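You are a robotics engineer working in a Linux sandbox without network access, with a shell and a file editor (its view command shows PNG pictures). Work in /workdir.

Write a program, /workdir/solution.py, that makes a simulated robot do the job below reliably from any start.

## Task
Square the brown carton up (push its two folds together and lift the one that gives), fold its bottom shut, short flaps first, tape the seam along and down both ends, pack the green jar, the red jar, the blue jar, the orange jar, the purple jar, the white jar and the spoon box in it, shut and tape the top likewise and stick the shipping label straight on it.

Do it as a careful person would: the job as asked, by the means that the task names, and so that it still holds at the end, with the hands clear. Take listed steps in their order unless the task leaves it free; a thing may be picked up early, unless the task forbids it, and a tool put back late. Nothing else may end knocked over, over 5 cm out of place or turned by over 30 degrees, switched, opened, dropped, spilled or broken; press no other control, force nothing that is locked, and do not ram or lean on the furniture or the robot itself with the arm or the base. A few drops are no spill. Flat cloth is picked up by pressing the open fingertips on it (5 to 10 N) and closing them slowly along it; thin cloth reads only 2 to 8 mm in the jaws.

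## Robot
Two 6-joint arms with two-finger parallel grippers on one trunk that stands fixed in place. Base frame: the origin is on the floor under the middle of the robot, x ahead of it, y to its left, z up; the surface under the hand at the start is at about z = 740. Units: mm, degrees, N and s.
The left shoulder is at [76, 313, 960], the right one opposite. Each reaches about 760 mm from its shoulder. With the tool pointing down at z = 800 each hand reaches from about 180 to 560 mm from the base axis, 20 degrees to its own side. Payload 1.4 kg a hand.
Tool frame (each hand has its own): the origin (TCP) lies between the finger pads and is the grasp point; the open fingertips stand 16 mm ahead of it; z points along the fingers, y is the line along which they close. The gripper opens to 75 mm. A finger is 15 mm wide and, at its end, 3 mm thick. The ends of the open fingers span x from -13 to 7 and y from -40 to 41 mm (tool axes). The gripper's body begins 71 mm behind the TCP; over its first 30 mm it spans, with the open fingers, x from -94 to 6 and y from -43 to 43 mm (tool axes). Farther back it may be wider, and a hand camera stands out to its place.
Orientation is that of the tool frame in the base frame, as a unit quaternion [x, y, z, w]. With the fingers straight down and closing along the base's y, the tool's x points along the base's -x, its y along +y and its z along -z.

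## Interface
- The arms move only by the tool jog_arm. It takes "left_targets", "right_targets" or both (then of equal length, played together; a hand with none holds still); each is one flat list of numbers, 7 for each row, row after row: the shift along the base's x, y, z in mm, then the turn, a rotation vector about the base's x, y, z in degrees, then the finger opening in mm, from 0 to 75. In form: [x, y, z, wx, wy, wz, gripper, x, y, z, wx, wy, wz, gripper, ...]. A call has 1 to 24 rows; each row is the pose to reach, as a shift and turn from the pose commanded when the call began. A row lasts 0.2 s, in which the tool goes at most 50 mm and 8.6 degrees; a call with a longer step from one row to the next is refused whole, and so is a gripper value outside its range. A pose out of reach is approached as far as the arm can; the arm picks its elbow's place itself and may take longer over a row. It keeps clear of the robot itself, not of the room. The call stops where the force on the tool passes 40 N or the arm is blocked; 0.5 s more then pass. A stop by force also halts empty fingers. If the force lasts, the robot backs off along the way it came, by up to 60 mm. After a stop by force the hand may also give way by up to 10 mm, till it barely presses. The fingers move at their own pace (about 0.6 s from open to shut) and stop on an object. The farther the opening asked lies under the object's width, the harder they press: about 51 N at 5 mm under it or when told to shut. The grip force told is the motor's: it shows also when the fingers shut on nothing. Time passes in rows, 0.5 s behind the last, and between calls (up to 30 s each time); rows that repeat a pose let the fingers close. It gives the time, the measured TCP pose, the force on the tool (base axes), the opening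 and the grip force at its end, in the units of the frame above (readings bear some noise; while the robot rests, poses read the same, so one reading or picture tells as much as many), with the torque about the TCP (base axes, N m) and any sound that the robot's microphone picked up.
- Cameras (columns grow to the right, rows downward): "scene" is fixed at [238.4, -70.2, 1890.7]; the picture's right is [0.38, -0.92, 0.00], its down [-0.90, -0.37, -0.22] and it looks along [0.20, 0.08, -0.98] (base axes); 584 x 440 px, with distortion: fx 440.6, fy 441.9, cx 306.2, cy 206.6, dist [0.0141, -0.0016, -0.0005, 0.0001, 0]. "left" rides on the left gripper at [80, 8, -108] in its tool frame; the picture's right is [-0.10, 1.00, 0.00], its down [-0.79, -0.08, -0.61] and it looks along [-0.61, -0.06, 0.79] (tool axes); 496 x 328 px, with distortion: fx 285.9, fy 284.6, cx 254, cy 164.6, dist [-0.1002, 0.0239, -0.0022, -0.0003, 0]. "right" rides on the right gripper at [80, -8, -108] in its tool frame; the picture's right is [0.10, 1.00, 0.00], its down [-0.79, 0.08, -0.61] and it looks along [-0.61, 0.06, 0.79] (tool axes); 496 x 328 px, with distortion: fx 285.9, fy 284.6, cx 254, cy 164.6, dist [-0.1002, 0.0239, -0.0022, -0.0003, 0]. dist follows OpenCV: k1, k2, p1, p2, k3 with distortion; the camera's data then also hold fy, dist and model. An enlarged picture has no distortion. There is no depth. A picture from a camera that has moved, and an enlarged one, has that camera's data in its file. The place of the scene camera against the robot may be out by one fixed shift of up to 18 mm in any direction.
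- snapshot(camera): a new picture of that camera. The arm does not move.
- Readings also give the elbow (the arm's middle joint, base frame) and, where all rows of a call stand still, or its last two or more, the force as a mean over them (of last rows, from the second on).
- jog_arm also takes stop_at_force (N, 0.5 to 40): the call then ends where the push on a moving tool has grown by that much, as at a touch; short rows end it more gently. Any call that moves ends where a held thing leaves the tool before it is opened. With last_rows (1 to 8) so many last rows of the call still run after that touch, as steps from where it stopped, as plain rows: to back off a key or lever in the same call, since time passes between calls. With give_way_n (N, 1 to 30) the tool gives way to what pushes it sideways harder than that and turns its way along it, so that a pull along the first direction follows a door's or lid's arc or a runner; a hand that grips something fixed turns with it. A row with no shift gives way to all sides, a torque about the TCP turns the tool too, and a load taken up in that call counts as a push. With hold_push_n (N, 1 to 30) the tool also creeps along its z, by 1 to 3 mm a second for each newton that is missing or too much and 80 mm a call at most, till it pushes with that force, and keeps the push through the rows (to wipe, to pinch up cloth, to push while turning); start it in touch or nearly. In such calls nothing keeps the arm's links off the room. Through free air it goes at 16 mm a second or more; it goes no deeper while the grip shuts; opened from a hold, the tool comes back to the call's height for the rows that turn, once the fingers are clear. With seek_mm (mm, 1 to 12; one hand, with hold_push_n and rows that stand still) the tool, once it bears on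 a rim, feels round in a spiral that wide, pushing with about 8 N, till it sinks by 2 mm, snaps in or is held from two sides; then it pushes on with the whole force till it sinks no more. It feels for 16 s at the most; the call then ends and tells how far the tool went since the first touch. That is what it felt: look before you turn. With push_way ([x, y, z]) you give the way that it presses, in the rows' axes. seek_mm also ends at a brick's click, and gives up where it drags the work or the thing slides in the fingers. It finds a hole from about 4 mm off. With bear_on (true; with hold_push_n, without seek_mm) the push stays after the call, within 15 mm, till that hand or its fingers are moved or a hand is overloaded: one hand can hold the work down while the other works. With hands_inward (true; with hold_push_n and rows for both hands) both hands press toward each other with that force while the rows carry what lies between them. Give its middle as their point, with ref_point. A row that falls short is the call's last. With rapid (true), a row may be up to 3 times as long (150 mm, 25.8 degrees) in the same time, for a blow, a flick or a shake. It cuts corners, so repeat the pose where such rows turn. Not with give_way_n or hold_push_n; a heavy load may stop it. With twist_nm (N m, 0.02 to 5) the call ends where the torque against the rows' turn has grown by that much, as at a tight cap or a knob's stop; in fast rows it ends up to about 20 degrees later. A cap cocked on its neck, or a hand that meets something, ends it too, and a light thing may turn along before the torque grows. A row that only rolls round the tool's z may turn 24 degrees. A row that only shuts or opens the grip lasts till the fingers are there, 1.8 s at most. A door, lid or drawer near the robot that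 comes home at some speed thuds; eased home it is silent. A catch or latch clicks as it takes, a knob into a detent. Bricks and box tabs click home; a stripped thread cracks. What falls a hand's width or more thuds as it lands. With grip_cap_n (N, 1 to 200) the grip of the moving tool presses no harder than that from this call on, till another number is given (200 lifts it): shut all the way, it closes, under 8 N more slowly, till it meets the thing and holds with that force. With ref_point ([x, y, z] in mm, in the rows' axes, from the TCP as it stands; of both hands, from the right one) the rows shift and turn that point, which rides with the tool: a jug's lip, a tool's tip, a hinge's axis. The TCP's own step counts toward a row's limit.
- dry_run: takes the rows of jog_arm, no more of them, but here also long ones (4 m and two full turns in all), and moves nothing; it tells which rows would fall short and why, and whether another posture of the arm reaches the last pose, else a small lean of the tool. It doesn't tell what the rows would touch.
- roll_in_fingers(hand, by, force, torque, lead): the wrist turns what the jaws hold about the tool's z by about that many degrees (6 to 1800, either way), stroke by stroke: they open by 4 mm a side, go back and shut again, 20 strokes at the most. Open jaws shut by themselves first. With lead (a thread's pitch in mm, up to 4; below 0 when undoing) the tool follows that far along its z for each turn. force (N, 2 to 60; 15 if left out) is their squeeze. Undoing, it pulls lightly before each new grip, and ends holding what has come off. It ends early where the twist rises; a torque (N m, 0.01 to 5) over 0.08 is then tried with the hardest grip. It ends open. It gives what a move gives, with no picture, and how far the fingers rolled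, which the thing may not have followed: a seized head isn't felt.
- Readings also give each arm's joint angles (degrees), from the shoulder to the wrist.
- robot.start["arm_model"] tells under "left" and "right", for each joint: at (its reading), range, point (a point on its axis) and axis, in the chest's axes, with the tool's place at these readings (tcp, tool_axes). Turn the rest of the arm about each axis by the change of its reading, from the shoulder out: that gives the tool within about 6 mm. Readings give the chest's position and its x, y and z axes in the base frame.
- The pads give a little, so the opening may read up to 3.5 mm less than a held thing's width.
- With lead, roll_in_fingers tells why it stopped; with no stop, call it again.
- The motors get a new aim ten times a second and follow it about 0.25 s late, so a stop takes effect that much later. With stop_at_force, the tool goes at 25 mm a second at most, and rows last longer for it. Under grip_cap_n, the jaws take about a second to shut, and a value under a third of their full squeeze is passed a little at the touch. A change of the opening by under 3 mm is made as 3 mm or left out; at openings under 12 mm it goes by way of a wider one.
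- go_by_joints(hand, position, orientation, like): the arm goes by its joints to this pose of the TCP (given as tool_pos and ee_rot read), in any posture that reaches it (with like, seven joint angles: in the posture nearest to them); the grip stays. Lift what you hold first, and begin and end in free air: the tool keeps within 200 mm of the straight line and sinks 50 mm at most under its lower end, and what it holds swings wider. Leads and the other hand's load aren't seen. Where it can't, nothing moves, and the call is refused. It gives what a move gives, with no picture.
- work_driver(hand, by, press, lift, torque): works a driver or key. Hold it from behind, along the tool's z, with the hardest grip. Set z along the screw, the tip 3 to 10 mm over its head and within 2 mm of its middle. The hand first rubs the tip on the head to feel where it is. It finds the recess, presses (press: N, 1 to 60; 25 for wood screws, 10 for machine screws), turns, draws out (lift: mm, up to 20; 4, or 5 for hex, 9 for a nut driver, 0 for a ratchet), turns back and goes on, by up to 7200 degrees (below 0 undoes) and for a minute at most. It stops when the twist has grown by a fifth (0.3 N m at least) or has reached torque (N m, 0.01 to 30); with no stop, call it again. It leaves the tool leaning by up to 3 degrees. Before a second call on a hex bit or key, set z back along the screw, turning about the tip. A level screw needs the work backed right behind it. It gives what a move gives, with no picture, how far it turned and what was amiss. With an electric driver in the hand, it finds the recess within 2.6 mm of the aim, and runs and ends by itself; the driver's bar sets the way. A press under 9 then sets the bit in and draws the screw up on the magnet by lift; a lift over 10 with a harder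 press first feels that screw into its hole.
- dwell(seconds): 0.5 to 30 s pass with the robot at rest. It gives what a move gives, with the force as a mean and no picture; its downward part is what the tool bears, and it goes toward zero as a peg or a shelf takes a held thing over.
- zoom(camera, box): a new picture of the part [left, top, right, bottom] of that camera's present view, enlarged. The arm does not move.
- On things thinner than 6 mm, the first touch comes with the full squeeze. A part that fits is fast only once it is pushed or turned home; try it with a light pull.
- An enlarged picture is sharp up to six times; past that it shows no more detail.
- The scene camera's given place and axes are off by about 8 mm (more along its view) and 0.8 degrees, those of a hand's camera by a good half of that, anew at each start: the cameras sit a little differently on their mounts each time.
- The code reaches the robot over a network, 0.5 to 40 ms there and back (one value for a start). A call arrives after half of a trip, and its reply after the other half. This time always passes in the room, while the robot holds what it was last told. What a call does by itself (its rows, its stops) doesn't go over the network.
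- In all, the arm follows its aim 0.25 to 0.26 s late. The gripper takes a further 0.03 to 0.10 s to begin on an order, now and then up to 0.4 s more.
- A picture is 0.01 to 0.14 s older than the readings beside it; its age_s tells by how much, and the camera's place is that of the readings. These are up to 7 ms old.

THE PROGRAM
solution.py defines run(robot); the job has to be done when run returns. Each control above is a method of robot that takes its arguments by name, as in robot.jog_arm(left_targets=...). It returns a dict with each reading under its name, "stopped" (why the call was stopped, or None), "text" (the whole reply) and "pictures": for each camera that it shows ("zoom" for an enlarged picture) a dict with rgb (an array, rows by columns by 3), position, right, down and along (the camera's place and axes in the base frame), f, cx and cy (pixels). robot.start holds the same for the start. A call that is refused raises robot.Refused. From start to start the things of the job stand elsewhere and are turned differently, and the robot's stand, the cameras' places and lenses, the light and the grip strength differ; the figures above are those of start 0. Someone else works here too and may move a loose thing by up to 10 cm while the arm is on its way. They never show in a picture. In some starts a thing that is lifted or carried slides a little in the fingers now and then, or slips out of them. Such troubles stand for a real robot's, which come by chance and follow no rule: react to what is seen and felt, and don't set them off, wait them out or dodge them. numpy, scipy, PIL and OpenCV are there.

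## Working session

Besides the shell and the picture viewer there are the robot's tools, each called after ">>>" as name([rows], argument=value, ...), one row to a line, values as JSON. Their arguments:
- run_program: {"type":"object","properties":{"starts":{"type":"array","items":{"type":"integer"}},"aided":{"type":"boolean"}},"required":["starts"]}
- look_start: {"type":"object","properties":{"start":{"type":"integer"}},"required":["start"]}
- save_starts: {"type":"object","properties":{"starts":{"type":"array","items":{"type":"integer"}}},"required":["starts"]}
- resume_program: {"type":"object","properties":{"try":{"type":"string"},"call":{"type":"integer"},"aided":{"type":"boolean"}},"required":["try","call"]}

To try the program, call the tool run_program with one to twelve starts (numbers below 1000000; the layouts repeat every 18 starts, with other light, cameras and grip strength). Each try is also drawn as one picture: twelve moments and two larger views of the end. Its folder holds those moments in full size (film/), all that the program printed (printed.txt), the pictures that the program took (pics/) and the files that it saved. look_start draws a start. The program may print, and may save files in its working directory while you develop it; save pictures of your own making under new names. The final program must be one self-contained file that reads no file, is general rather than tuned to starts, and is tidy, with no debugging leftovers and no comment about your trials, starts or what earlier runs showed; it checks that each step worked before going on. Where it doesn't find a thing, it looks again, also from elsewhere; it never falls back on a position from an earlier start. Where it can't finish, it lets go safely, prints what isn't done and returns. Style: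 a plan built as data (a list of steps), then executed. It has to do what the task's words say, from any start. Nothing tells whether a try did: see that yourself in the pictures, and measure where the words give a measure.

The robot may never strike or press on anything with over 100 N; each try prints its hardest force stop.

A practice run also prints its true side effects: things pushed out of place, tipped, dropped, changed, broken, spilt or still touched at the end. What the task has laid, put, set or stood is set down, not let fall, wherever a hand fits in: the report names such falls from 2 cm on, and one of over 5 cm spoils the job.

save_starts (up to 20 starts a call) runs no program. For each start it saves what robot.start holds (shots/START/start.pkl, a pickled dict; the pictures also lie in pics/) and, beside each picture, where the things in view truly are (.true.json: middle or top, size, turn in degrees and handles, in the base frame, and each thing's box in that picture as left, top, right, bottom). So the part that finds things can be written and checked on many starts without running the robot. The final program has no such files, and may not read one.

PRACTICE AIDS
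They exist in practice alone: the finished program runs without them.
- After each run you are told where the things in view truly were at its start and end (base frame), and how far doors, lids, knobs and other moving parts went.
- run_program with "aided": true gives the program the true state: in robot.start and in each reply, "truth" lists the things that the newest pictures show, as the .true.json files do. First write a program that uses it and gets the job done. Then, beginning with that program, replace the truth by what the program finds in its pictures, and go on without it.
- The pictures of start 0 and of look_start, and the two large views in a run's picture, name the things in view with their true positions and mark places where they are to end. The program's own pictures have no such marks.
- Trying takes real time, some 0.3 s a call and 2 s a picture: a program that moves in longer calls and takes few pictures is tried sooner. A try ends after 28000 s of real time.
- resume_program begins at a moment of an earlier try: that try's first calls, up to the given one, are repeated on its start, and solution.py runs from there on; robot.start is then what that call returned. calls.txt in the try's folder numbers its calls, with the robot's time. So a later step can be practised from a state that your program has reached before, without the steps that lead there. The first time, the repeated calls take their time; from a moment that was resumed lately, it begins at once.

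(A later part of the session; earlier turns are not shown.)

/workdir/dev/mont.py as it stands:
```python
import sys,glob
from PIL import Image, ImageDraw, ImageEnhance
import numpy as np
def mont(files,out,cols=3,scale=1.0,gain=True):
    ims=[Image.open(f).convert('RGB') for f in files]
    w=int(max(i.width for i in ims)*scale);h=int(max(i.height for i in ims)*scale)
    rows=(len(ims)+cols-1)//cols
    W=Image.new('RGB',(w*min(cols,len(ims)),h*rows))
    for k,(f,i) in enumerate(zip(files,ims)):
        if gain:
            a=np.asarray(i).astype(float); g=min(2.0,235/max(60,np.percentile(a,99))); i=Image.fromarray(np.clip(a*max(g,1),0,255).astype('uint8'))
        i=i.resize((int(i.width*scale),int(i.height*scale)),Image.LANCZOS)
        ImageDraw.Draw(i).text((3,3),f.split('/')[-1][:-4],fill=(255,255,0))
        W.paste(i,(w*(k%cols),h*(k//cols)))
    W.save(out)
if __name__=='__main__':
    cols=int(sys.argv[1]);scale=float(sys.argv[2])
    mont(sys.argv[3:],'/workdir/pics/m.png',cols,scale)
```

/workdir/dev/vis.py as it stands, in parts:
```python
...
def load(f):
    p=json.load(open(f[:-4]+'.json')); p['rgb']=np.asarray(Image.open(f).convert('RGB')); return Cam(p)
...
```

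View /workdir/pics/m.png

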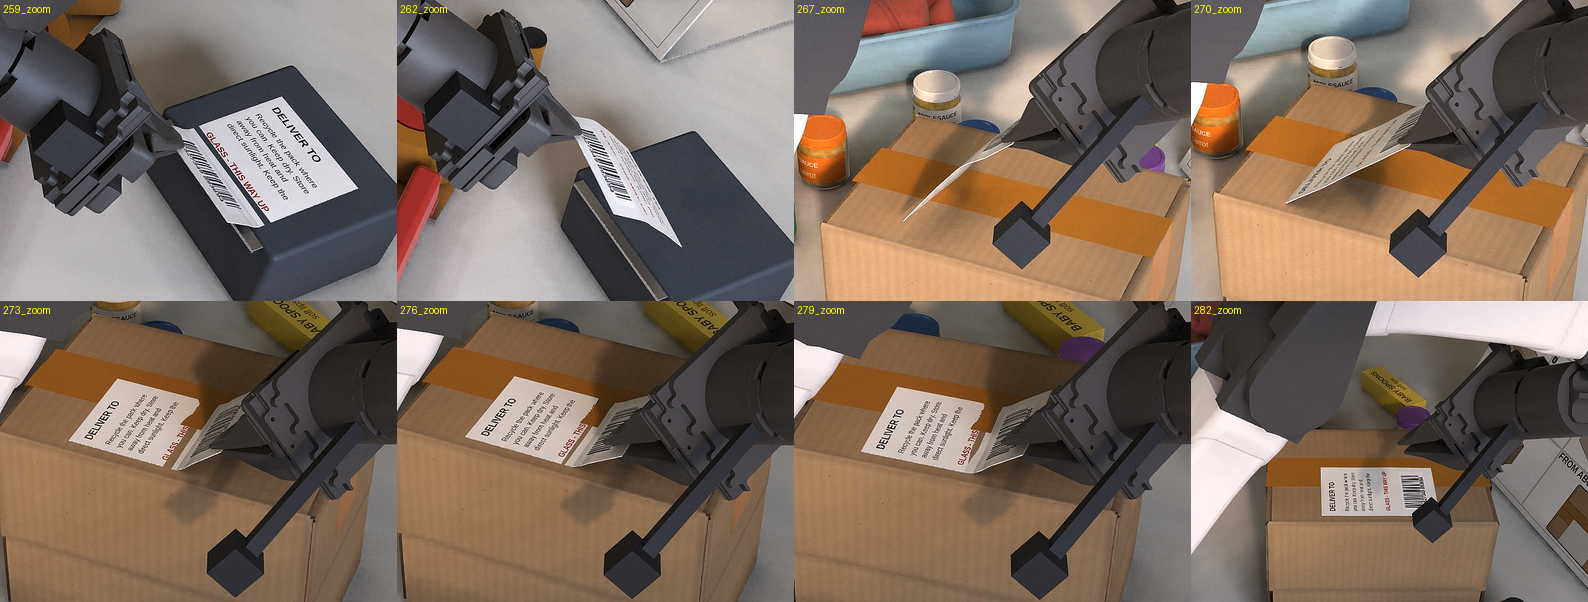

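```bash
cd /workdir
cat dev/ba2.py; cat dev/cal.py; cat dev/fit2.py; cat dev/e2.py | head -40; ls runs/005_start5/pics/*.png | wc -l
```

```text
from vis import *
def solve(cams,ci,pi,uv,P,iters=12):
    n=len(cams); X=np.zeros((n,6)); P=P.copy(); nrm=np.zeros_like(uv)
    for i,c in enumerate(cams):
        r=c.ray(uv[ci==i])@c.R; nrm[ci==i]=r[:,:2]/r[:,2:]
    f=cams[0].f; t=A([c.t for c in cams]); R=A([c.R for c in cams]); t0=t.copy(); R0=R.copy()
    for it in range(iters):
        d=P[pi]-t[ci]; v=np.einsum('nij,ni->nj',R[ci],d); r=(v[:,:2]/v[:,2:]-nrm)*f
        e=np.linalg.norm(r,axis=1); sc=max(.4,20*.5**it); w=1/(1+(e/sc)**2)
        Jv=np.zeros((len(ci),2,3)); Jv[:,0,0]=Jv[:,1,1]=f/v[:,2]; Jv[:,:,2]=-f*v[:,:2]/v[:,2:]**2
        Jp=np.einsum('nak,njk->naj',Jv,R[ci]); Jc=np.concatenate([-Jp,np.cross(Jp,d[:,None,:])*np.pi/180],2)
        U=np.zeros((n,6,6)); np.add.at(U,ci,np.einsum('n,nai,naj->nij',w,Jc,Jc)); V=np.zeros((len(P),3,3))+1e-6*np.eye(3); np.add.at(V,pi,np.einsum('n,nai,naj->nij',w,Jp,Jp))
        W=np.zeros((len(P),n,6,3)); W[pi,ci]=np.einsum('n,nai,naj->nij',w,Jc,Jp); W=W.reshape(len(P),n*6,3)
        gc=np.zeros((n,6)); np.add.at(gc,ci,np.einsum('n,nai,na->ni',w,Jc,r)); gp=np.zeros((len(P),3)); np.add.at(gp,pi,np.einsum('n,nai,na->ni',w,Jp,r))
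        Vi=np.linalg.inv(V); WV=W@Vi; S=-np.einsum('pik,pjk->ij',WV,W,optimize=True); g=gc.ravel()-np.einsum('pik,pk->i',WV,gp)
        for i in range(n): S[6*i:6*i+6,6*i:6*i+6]+=U[i]
        pw=np.tile(A([1/10]*3+[1/3]*3)**2*.16,n); x=np.c_[t-t0,[rvec(a@b.T) for a,b in zip(R,R0)]].ravel()
        dx=-np.linalg.solve(S+np.diag(pw),g+pw*x); P-=np.einsum('pij,pj->pi',Vi,gp+np.einsum('pik,i->pk',W,dx))
        dx=dx.reshape(n,6); t+=dx[:,:3]; R=A([rv(a[3:])@b for a,b in zip(dx,R)])
    print('median err',round(float(np.median(e)),2))
    return t,R,P
if __name__=='__main__':
  for R in['runs/005_start5','runs/005_start6']:
    D=pickle.load(open(R+'/tracks.pkl','rb')); cams=[load(f) for f in D['F']]
    t,Rs,P=solve(cams,D['ci'],D['pi'],D['uv'],D['P0'],16)
    D.update(t=t,R=Rs,P=P); pickle.dump(D,open(R+'/tracks.pkl','wb'))
    if '5_start5' in R:
      for i,(c,e,h) in enumerate(zip(cams,D['E'],D['H'])):
        if i%2==0: print(h[0],q6(e[h+'_joint angles']).round(),t[i]-c.t,rvec(Rs[i]@c.R.T),'tool',rvec(fk(h,q6(e[h+'_joint angles']))[1].T@Rs[i]@c.R.T@fk(h,q6(e[h+'_joint angles']))[1]))
from vis import *
from fit1 import grav
np.set_printoptions(precision=2)
COMP=A(0,.05,.07,.3,.3,0); PLAY=A(0,0,0,.1,.1,.2)
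def true_q(h,q,off):
    g=grav(h,q); return q+off+COMP*g+PLAY*np.tanh(g/.1)
def cam_pose(h,q,mount,y):
    p,R=fk(h,true_q(h,q,y[:6])); return p+R@(mount[0]+y[6:9]),R@rv(y[9:12])@mount[1]
def calibrate(cams,H,Q,ci,pi,uv,P,flat,iters=14):
    n=len(cams); P=P.copy(); nrm=np.zeros_like(uv); mount={}
    for h in set(H):
        m=[(fk(h,q),c) for k,q,c in zip(H,Q,cams) if k==h]
        mount[h]=(np.mean([R_.T@(c.t-p) for (p,R_),c in m],0),Rot.from_matrix([R_.T@c.R for (p,R_),c in m]).mean().as_matrix())
    for i,c in enumerate(cams):
        if (ci==i).any(): r=c.ray(uv[ci==i])@c.R; nrm[ci==i]=r[:,:2]/r[:,2:]
    f=A([c.f for c in cams])[ci,None]/.4; t=A([c.t for c in cams]); R=A([c.R for c in cams]); Y=np.zeros(24); sy=np.tile([1,1,1,2.5,2.5,2.5,4,4,4,.4,.4,.4],2)
    for it in range(iters):
        d=P[pi]-t[ci]; v=np.einsum('nij,ni->nj',R[ci],d); r=(v[:,:2]/v[:,2:]-nrm)*f
        e=np.linalg.norm(r,axis=1); sc=max(1.2,50*.5**it); w=1/(1+(e/sc)**2)
        Jv=np.zeros((len(ci),2,3)); Jv[:,0,0]=Jv[:,1,1]=f[:,0]/v[:,2]; Jv[:,:,2]=-f*v[:,:2]/v[:,2:]**2
        Jp=np.einsum('nak,njk->naj',Jv,R[ci]); Jc=np.concatenate([-Jp,np.cross(Jp,d[:,None,:])*np.pi/180],2)
        U=np.zeros((n,6,6)); np.add.at(U,ci,np.einsum('n,nai,naj->nij',w,Jc,Jc)); V=np.zeros((len(P),3,3))+1e-6*np.eye(3); np.add.at(V,pi,np.einsum('n,nai,naj->nij',w,Jp,Jp))
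        W=np.zeros((len(P),n,6,3)); W[pi,ci]=np.einsum('n,nai,naj->nij',w,Jc,Jp); W=W.reshape(len(P),n*6,3)
        gc=np.zeros((n,6)); np.add.at(gc,ci,np.einsum('n,nai,na->ni',w,Jc,r)); gp=np.zeros((len(P),3)); np.add.at(gp,pi,np.einsum('n,nai,na->ni',w,Jp,r))
        dz=P[:,2]-752.5; wz=flat/(1+(dz/sc)**2); V[:,2,2]+=wz; gp[:,2]+=wz*dz
        Vi=np.linalg.inv(V); WV=W@Vi; S=np.zeros((6*n+24,)*2); S[:6*n,:6*n]=-np.einsum('pik,pjk->ij',WV,W,optimize=True); g=np.r_[gc.ravel()-np.einsum('pik,pk->i',WV,gp),Y/sy**2]
        S[6*n:,6*n:]+=np.diag(1/sy**2); RR=[]
        for i,(h,q) in enumerate(zip(H,Q)):
            S[6*i:6*i+6,6*i:6*i+6]+=U[i]; a=0 if h=='right' else 12
            def res(y): tc,Rc=cam_pose(h,q,mount[h],y); return np.r_[t[i]-tc,rvec(R[i]@Rc.T)]
            y=Y[a:a+12]; r0=res(y); J=np.zeros((6,6*n+24)); J[:,6*i:6*i+6]=np.eye(6); J[:,6*n+a:6*n+a+12]=A([(res(y+dy*.01)-r0)/.01 for dy in np.eye(12)]).T
            ws=1/A(.6,.6,.6,.12,.12,.12)**2; S+=J.T@(J*ws[:,None]); g+=J.T@(ws*r0); RR.append(r0)
        dx=-np.linalg.solve(S,g); Y+=dx[6*n:]; dx=dx[:6*n]; P-=np.einsum('pij,pj->pi',Vi,gp+np.einsum('pik,i->pk',W,dx))
        dx=dx.reshape(n,6); t+=dx[:,:3]; R=A([rv(a[3:])@b for a,b in zip(dx,R)])
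    print('median px',round(float(np.median(e))*.4,2),'rms',np.sqrt((A(RR)**2).mean(0)))
    return Y,t,R,P,mount
if __name__=='__main__':
  ims=[]
  for R,C in[('runs/005_start5',A(473,-120,752.5)),('runs/005_start6',A(373,-70,752.5))]:
    D=pickle.load(open(R+'/tracks.pkl','rb')); cams=[load(f) for f in D['F']]; H=D['H']
    Q=A([ik(h,A(e[h+'_tool_pos']),Rot.from_quat(e[h+'_ee_rot']).as_matrix())*.5+.5*q6(e[h+'_joint angles']) for e,h in zip(D['E'],H)])
    P0=D['P0']; flat=(D['pl']==0)&(abs(P0[:,0]-C[0])<100)&(abs(P0[:,1]-C[1]+75)<90)
    Y,t,Rs,P,mount=calibrate(cams,H,Q,D['ci'],D['pi'],D['uv'],P0,flat)
    print(Y[:12],Y[12:],mount['right'][0]); pickle.dump(dict(Y=Y,mount=mount),open(R+'/cal.pkl','wb'))
    G=grid(C+[140,210,0],[0,-.5,0],[-.5,0,0],840,560); S=[]
    for c,a,b in zip(cams,t,Rs):
        c.t=a; c.R=b; im=c.sample(G).astype(float); S.append(im/np.median(im[200:360,300:700]))
    im=np.median(S,0)*110
    for y,x0,x1 in[(185,-45.5,45.5),(-185,-45.5,45.5),(181.5,-120.5,-46),(-181.5,46,120.5),(35,-120,-90)]:
        for x in np.arange(x0,x1,3): im[int(round((140-x)*2)),int(round((210-y)*2))]=(255,0,0)
    for x in(120.5,-120.5):
        for y in np.arange(-181,31,3): im[int(round((140-x)*2)),int(round((210-y)*2))]=(255,0,0)
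    ims.append(im)
  show(np.hstack(ims))
from cal import *
from scipy.ndimage import map_coordinates, gaussian_filter
def anchor(cams,C):
    G=grid(C+[160,230,0],[0,-.5,0],[-.5,0,0],920,640); S=[]
    for c in cams:
        im=c.sample(G).astype(float); S.append(im/np.median(im[240:400,340:740]))
    im=np.median(S,0).sum(2); g=gaussian_filter(im,1.5)
    # slot centre line at y=35 (dark), far flap edge x=120.5, creases at +-45.5
    xs=np.r_[np.arange(-112,-55,2),np.arange(55,112,2)]; ys=np.arange(-150,25,2.)
    def val(x,P):
        P=P@Rz(x[2])[:2,:2].T+x[:2]; return map_coordinates(g,[(160-P[:,0])*2,(230-P[:,1])*2],order=1)
    sc=lambda x: val(x,np.c_[xs,xs*0+34.5]).mean()-(val(x,np.c_[ys*0+122,ys])-val(x,np.c_[ys*0+119,ys])).mean()+.3*(val(x,np.c_[xs,xs*0+33])+val(x,np.c_[xs,xs*0+36])).mean()
    from scipy.optimize import minimize
    b=min(([a,b,c] for a in range(-15,16,2) for b in range(-18,19,2) for c in(-2,-1,0,1,2)),key=lambda x:sc(A(x)))
    return minimize(sc,b,method='Nelder-Mead').x
for R,C in[('runs/005_start5',A(473,-120,752.5)),('runs/005_start6',A(373,-70,752.5))]:
    D=pickle.load(open(R+'/tracks.pkl','rb')); cams=[load(f) for f in D['F']]; H=D['H']; L=pickle.load(open(R+'/log.pkl','rb'))
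    Q=A([ik(h,A(e[h+'_tool_pos']),Rot.from_quat(e[h+'_ee_rot']).as_matrix())*.5+.5*q6(e[h+'_joint angles']) for e,h in zip(D['E'],H)])
    P0=D['P0']; flat=(D['pl']==0)&(abs(P0[:,0]-C[0])<100)&(abs(P0[:,1]-C[1]+75)<90)
    Y,t,Rs,P,mount=calibrate(cams,H,Q,D['ci'],D['pi'],D['uv'],P0,flat)
    for c,a,b in zip(cams,t,Rs): c.t=a; c.R=b
    x=anchor(cams,C); print('anchor',x)
    t=(t-C-[x[0],x[1],0])@Rz(x[2])+C; Rs=Rz(-x[2])@Rs
    for h in('right','left'):
        I=[i for i in range(len(H)) if H[i]==h]
        def res(y):
            o=[]
            for i in I:
                tc,Rc=cam_pose(h,Q[i],mount[h],y); o.append(np.r_[(tc+y[12:15]-t[i])/.6,rvec(Rc@Rs[i].T)/.12])
            return np.r_[np.ravel(o),y/A([3]*6+[5]*3+[.5]*3+[20]*3)]
        s=least_squares(res,np.zeros(15)); y=s.x; print(h,'off',y[:6],'cam',y[6:12],'base',y[12:],'rms',s.fun.std())
        q=q6(L[0][h+'_joint angles']); e=lambda q:fk(h,true_q(h,q,y[:6]))[0]-fk(h,q)[0]
        print('   tcp error w/o base: start',e(q),'mean',np.mean([e(Q[i]) for i in I],0))
        pickle.dump(dict(y=y,mount=mount[h]),open(R+f'/cal_{h}.pkl','wb'))
def run(robot):
    d=Dev(robot); d.scene=robot.start['pictures']['scene']
    rng=np.random.default_rng(1)
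    try:
        T=d.truth['brown carton back wall']; ax=A(T['axis']); C=A(T['pivot'])+185*A(ax[1],-ax[0],0); C[2]=750
        park={'left':([250,450,1000],DOWN),'right':([250,-450,1000],DOWN)}
        for h in park: goq(d,h,*park[h])
        d.zoom_at(C,420); d.zoom_at(C+[0,100,0],260); d.zoom_at(C-[0,100,0],260)
        for h in('right','left'):
            k=0; tc,Rc=cam_in_tool(h)
            while k<26:
                q=rng.uniform(A(-20,-10,30,-10,45,-110),A(80,80,150,86,135,110)); p,R=fk(h,q)
                if p[2]<870 or p[0]>C[0]+120 or p[0]<200: continue
                v=(R@Rc).T@(C-p-R@tc)
                if not(250<v[2]<480 and abs(v[0]/v[2])<.25 and -.35<v[1]/v[2]<-.05): continue
                W=qpath(h,ik(h,*d.cmd[h][:2]),q)
                if min(w[0][2] for w in W)<860 or max(w[0][0] for w in W)>C[0]+150: continue
                goq(d,h,p,R,75); d.snap(h); k+=1
            goq(d,h,*park[h])
    finally: d.save()
58
```

```bash
cd /workdir; python3 dev/mont.py 5 0.6 $(ls runs/005_start5/pics/*.png | sed -n '4,28p'); cat runs/005_start5/pics/003*.json | head -c 900; python3 - <<'E'
import pickle
for s in range(18):
    p=pickle.load(open(f'/workdir/shots/{s}/start.pkl','rb'))['pictures']; c=p['scene']
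    print(s,[round(x) for x in c['position']],[round(x,2) for x in c['along']],c['rgb'].shape,round(c['f']),[round(x,3) for x in c.get('dist',[])],'|',p['left']['rgb'].shape,round(p['left']['f']),round(p['right']['f']))
print({k:v for k,v in p['left'].items() if k!='rgb'})
E
```

```text
{"position": [166.5, 24.3, 1851.1], "right": [0.0336, -0.9994, 0.0], "down": [-0.9535, -0.032, -0.2998], "along": [0.2996, 0.0101, -0.954], "f": 1204.6, "cx": 131.5, "cy": 177.1, "age_s": 0.101}0 [238, -70, 1891] [np.float64(0.2), np.float64(0.08), np.float64(-0.98)] (440, 584, 3) 441 [np.float64(0.014), np.float64(-0.002), np.float64(-0.0), np.float64(0.0), np.float64(0.0)] | (328, 496, 3) 286 286
1 [121, 1090, 1539] [np.float64(0.21), np.float64(-0.8), np.float64(-0.57)] (440, 584, 3) 616 [np.float64(0.014), np.float64(-0.002), np.float64(-0.0), np.float64(0.0), np.float64(0.0)] | (328, 496, 3) 286 286
2 [64, 16, 1765] [np.float64(0.32), np.float64(0.02), np.float64(-0.95)] (440, 584, 3) 544 [np.float64(0.014), np.float64(-0.002), np.float64(-0.0), np.float64(0.0), np.float64(0.0)] | (328, 496, 3) 286 286
3 [-13, 904, 1827] [np.float64(0.27), np.float64(-0.58), np.float64(-0.77)] (440, 584, 3) 616 [np.float64(0.014), np.float64(-0.002), np.float64(-0.0), np.float64(0.0), np.float64(0.0)] | (328, 496, 3) 286 286
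4 [123, -765, 1499] [np.float64(0.45), np.float64(0.68), np.float64(-0.58)] (440, 584, 3) 602 [np.float64(0.014), np.float64(-0.002), np.float64(-0.0), np.float64(0.0), np.float64(0.0)] | (328, 496, 3) 286 286
5 [166, 24, 1851] [np.float64(0.3), np.float64(0.01), np.float64(-0.95)] (440, 584, 3) 459 [np.float64(0.014), np.float64(-0.002), np.float64(-0.0), np.float64(0.0), np.float64(0.0)] | (328, 496, 3) 286 286
6 [83, -773, 1463] [np.float64(0.27), np.float64(0.73), np.float64(-0.63)] (440, 584, 3) 537 [np.float64(0.014), np.float64(-0.002), np.float64(-0.0), np.float64(0.0), np.float64(0.0)] | (328, 496, 3) 286 286
7 [148, -715, 1527] [np.float64(0.17), np.float64(0.63), np.float64(-0.76)] (440, 584, 3) 511 [np.float64(0.014), np.float64(-0.002), np.float64(-0.0), np.float64(0.0), np.float64(0.0)] | (328, 496, 3) 286 286
8 [104, 809, 1772] [np.float64(0.25), np.float64(-0.61), np.float64(-0.75)] (440, 584, 3) 616 [np.float64(0.014), np.float64(-0.002), np.float64(-0.0), np.float64(0.0), np.float64(0.0)] | (328, 496, 3) 286 286
9 [178, -605, 1508] [np.float64(0.28), np.float64(0.69), np.float64(-0.67)] (440, 584, 3) 502 [np.float64(0.014), np.float64(-0.002), np.float64(-0.0), np.float64(0.0), np.float64(0.0)] | (328, 496, 3) 286 286
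10 [-28, 846, 1931] [np.float64(0.28), np.float64(-0.5), np.float64(-0.82)] (440, 584, 3) 616 [np.float64(0.014), np.float64(-0.002), np.float64(-0.0), np.float64(0.0), np.float64(0.0)] | (328, 496, 3) 286 286
11 [247, -548, 1629] [np.float64(0.16), np.float64(0.63), np.float64(-0.76)] (440, 584, 3) 454 [np.float64(0.014), np.float64(-0.002), np.float64(-0.0), np.float64(0.0), np.float64(0.0)] | (328, 496, 3) 286 286
12 [26, 915, 1683] [np.float64(0.34), np.float64(-0.65), np.float64(-0.68)] (440, 584, 3) 616 [np.float64(0.014), np.float64(-0.002), np.float64(-0.0), np.float64(0.0), np.float64(0.0)] | (328, 496, 3) 286 286
13 [-282, 1107, 2082] [np.float64(0.4), np.float64(-0.56), np.float64(-0.73)] (440, 584, 3) 616 [np.float64(0.014), np.float64(-0.002), np.float64(-0.0), np.float64(0.0), np.float64(0.0)] | (328, 496, 3) 286 286
14 [466, -709, 1533] [np.float64(0.07), np.float64(0.67), np.float64(-0.74)] (440, 584, 3) 426 [np.float64(0.014), np.float64(-0.002), np.float64(-0.0), np.float64(0.0), np.float64(0.0)] | (328, 496, 3) 286 286
15 [13, 500, 1978] [np.float64(0.34), np.float64(-0.4), np.float64(-0.85)] (440, 584, 3) 616 [np.float64(0.014), np.float64(-0.002), np.float64(-0.0), np.float64(0.0), np.float64(0.0)] | (328, 496, 3) 286 286
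16 [206, -752, 1514] [np.float64(0.32), np.float64(0.67), np.float64(-0.67)] (440, 584, 3) 494 [np.float64(0.014), np.float64(-0.002), np.float64(-0.0), np.float64(0.0), np.float64(0.0)] | (328, 496, 3) 286 286
17 [109, -711, 1461] [np.float64(0.25), np.float64(0.72), np.float64(-0.64)] (440, 584, 3) 486 [np.float64(0.014), np.float64(-0.002), np.float64(-0.0), np.float64(0.0), np.float64(0.0)] | (328, 496, 3) 286 286
{'position': array([ 251.7,  323.5, 1108.8]), 'right': array([9.910e-02, 9.951e-01, 1.000e-04]), 'down': array([ 0.7879, -0.0786,  0.6108]), 'along': array([ 0.6078, -0.0604, -0.7917]), 'f': 285.9, 'cx': 254.0, 'cy': 164.6, 'fy': 284.6, 'dist': array([-0.1002,  0.0239, -0.0022, -0.0003,  0.    ]), 'model': 'radial', 'age_s': 0.1}
```

View /workdir/pics/m.png

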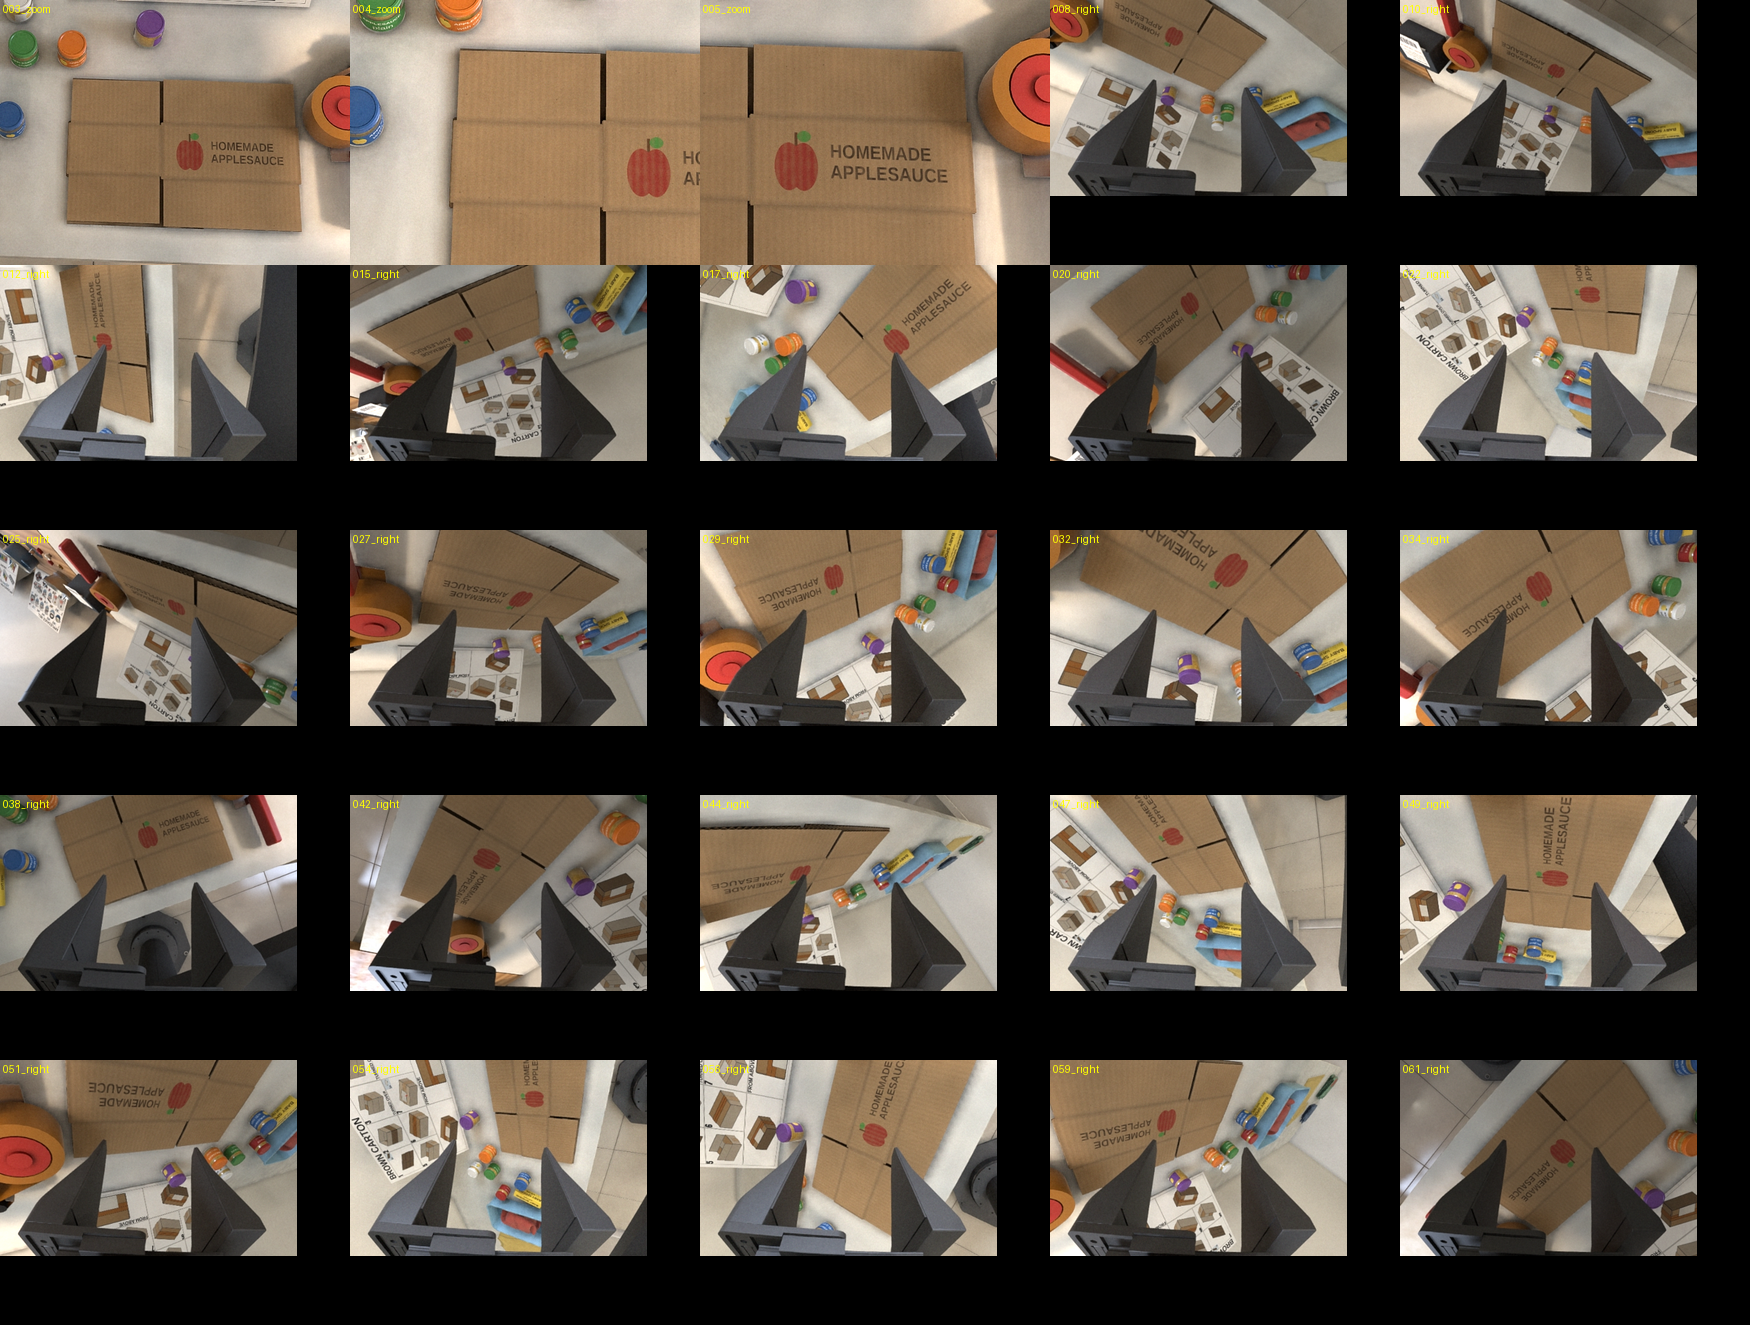

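```bash
cd /workdir; ls; ls dev src; wc -l src/*.py dev/*.py
```

```text
__pycache__
dev
pics
runs
shots
solution.py
src
start0
dev:
aid.py
b.sh
ba.py
ba2.py
build.sh
cal.py
e1.py
e2.py
e3.py
e4.py
e5.py
e6.py
e7.py
f1.py
f2.py
f3.py
f4.py
fake.py
fit1.py
fit2.py
last.sh
lay.py
lib.py
mont.py
rl.py
t1.py
t10.py
t11.py
t12.py
t13.py
t14.py
t15.py
t2.py
t3.py
t4.py
t5.py
t6.py
t7.py
t8.py
t9.py
vis.py
x1.py
x2.py
x3.py
x4.py
x5.py
x6.py
x7.py
x8.py

src:
a_geometry.py
b_arm.py
c_motion.py
d_carton.py
m_fold.py
n_tape.py
p_label.py
   178 src/a_geometry.py
   117 src/b_arm.py
   306 src/c_motion.py
    61 src/d_carton.py
   193 src/m_fold.py
    98 src/n_tape.py
    15 src/p_label.py
    85 dev/aid.py
    51 dev/ba.py
    29 dev/ba2.py
    54 dev/cal.py
    13 dev/e1.py
    20 dev/e2.py
    16 dev/e3.py
    12 dev/e4.py
    21 dev/e5.py
    17 dev/e6.py
    38 dev/e7.py
    16 dev/f1.py
     6 dev/f2.py
    19 dev/f3.py
     9 dev/f4.py
    27 dev/fake.py
    47 dev/fit1.py
    34 dev/fit2.py
    12 dev/lay.py
   195 dev/lib.py
    18 dev/mont.py
     8 dev/rl.py
     7 dev/t1.py
    16 dev/t10.py
     9 dev/t11.py
    11 dev/t12.py
    16 dev/t13.py
    13 dev/t14.py
     5 dev/t15.py
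     9 dev/t2.py
    16 dev/t3.py
     6 dev/t4.py
    13 dev/t5.py
     9 dev/t6.py
     7 dev/t7.py
    30 dev/t8.py
     9 dev/t9.py
    47 dev/vis.py
    16 dev/x1.py
    21 dev/x2.py
    79 dev/x3.py
    25 dev/x4.py
    21 dev/x5.py
    18 dev/x6.py
    14 dev/x7.py
    22 dev/x8.py
  2154 total
```

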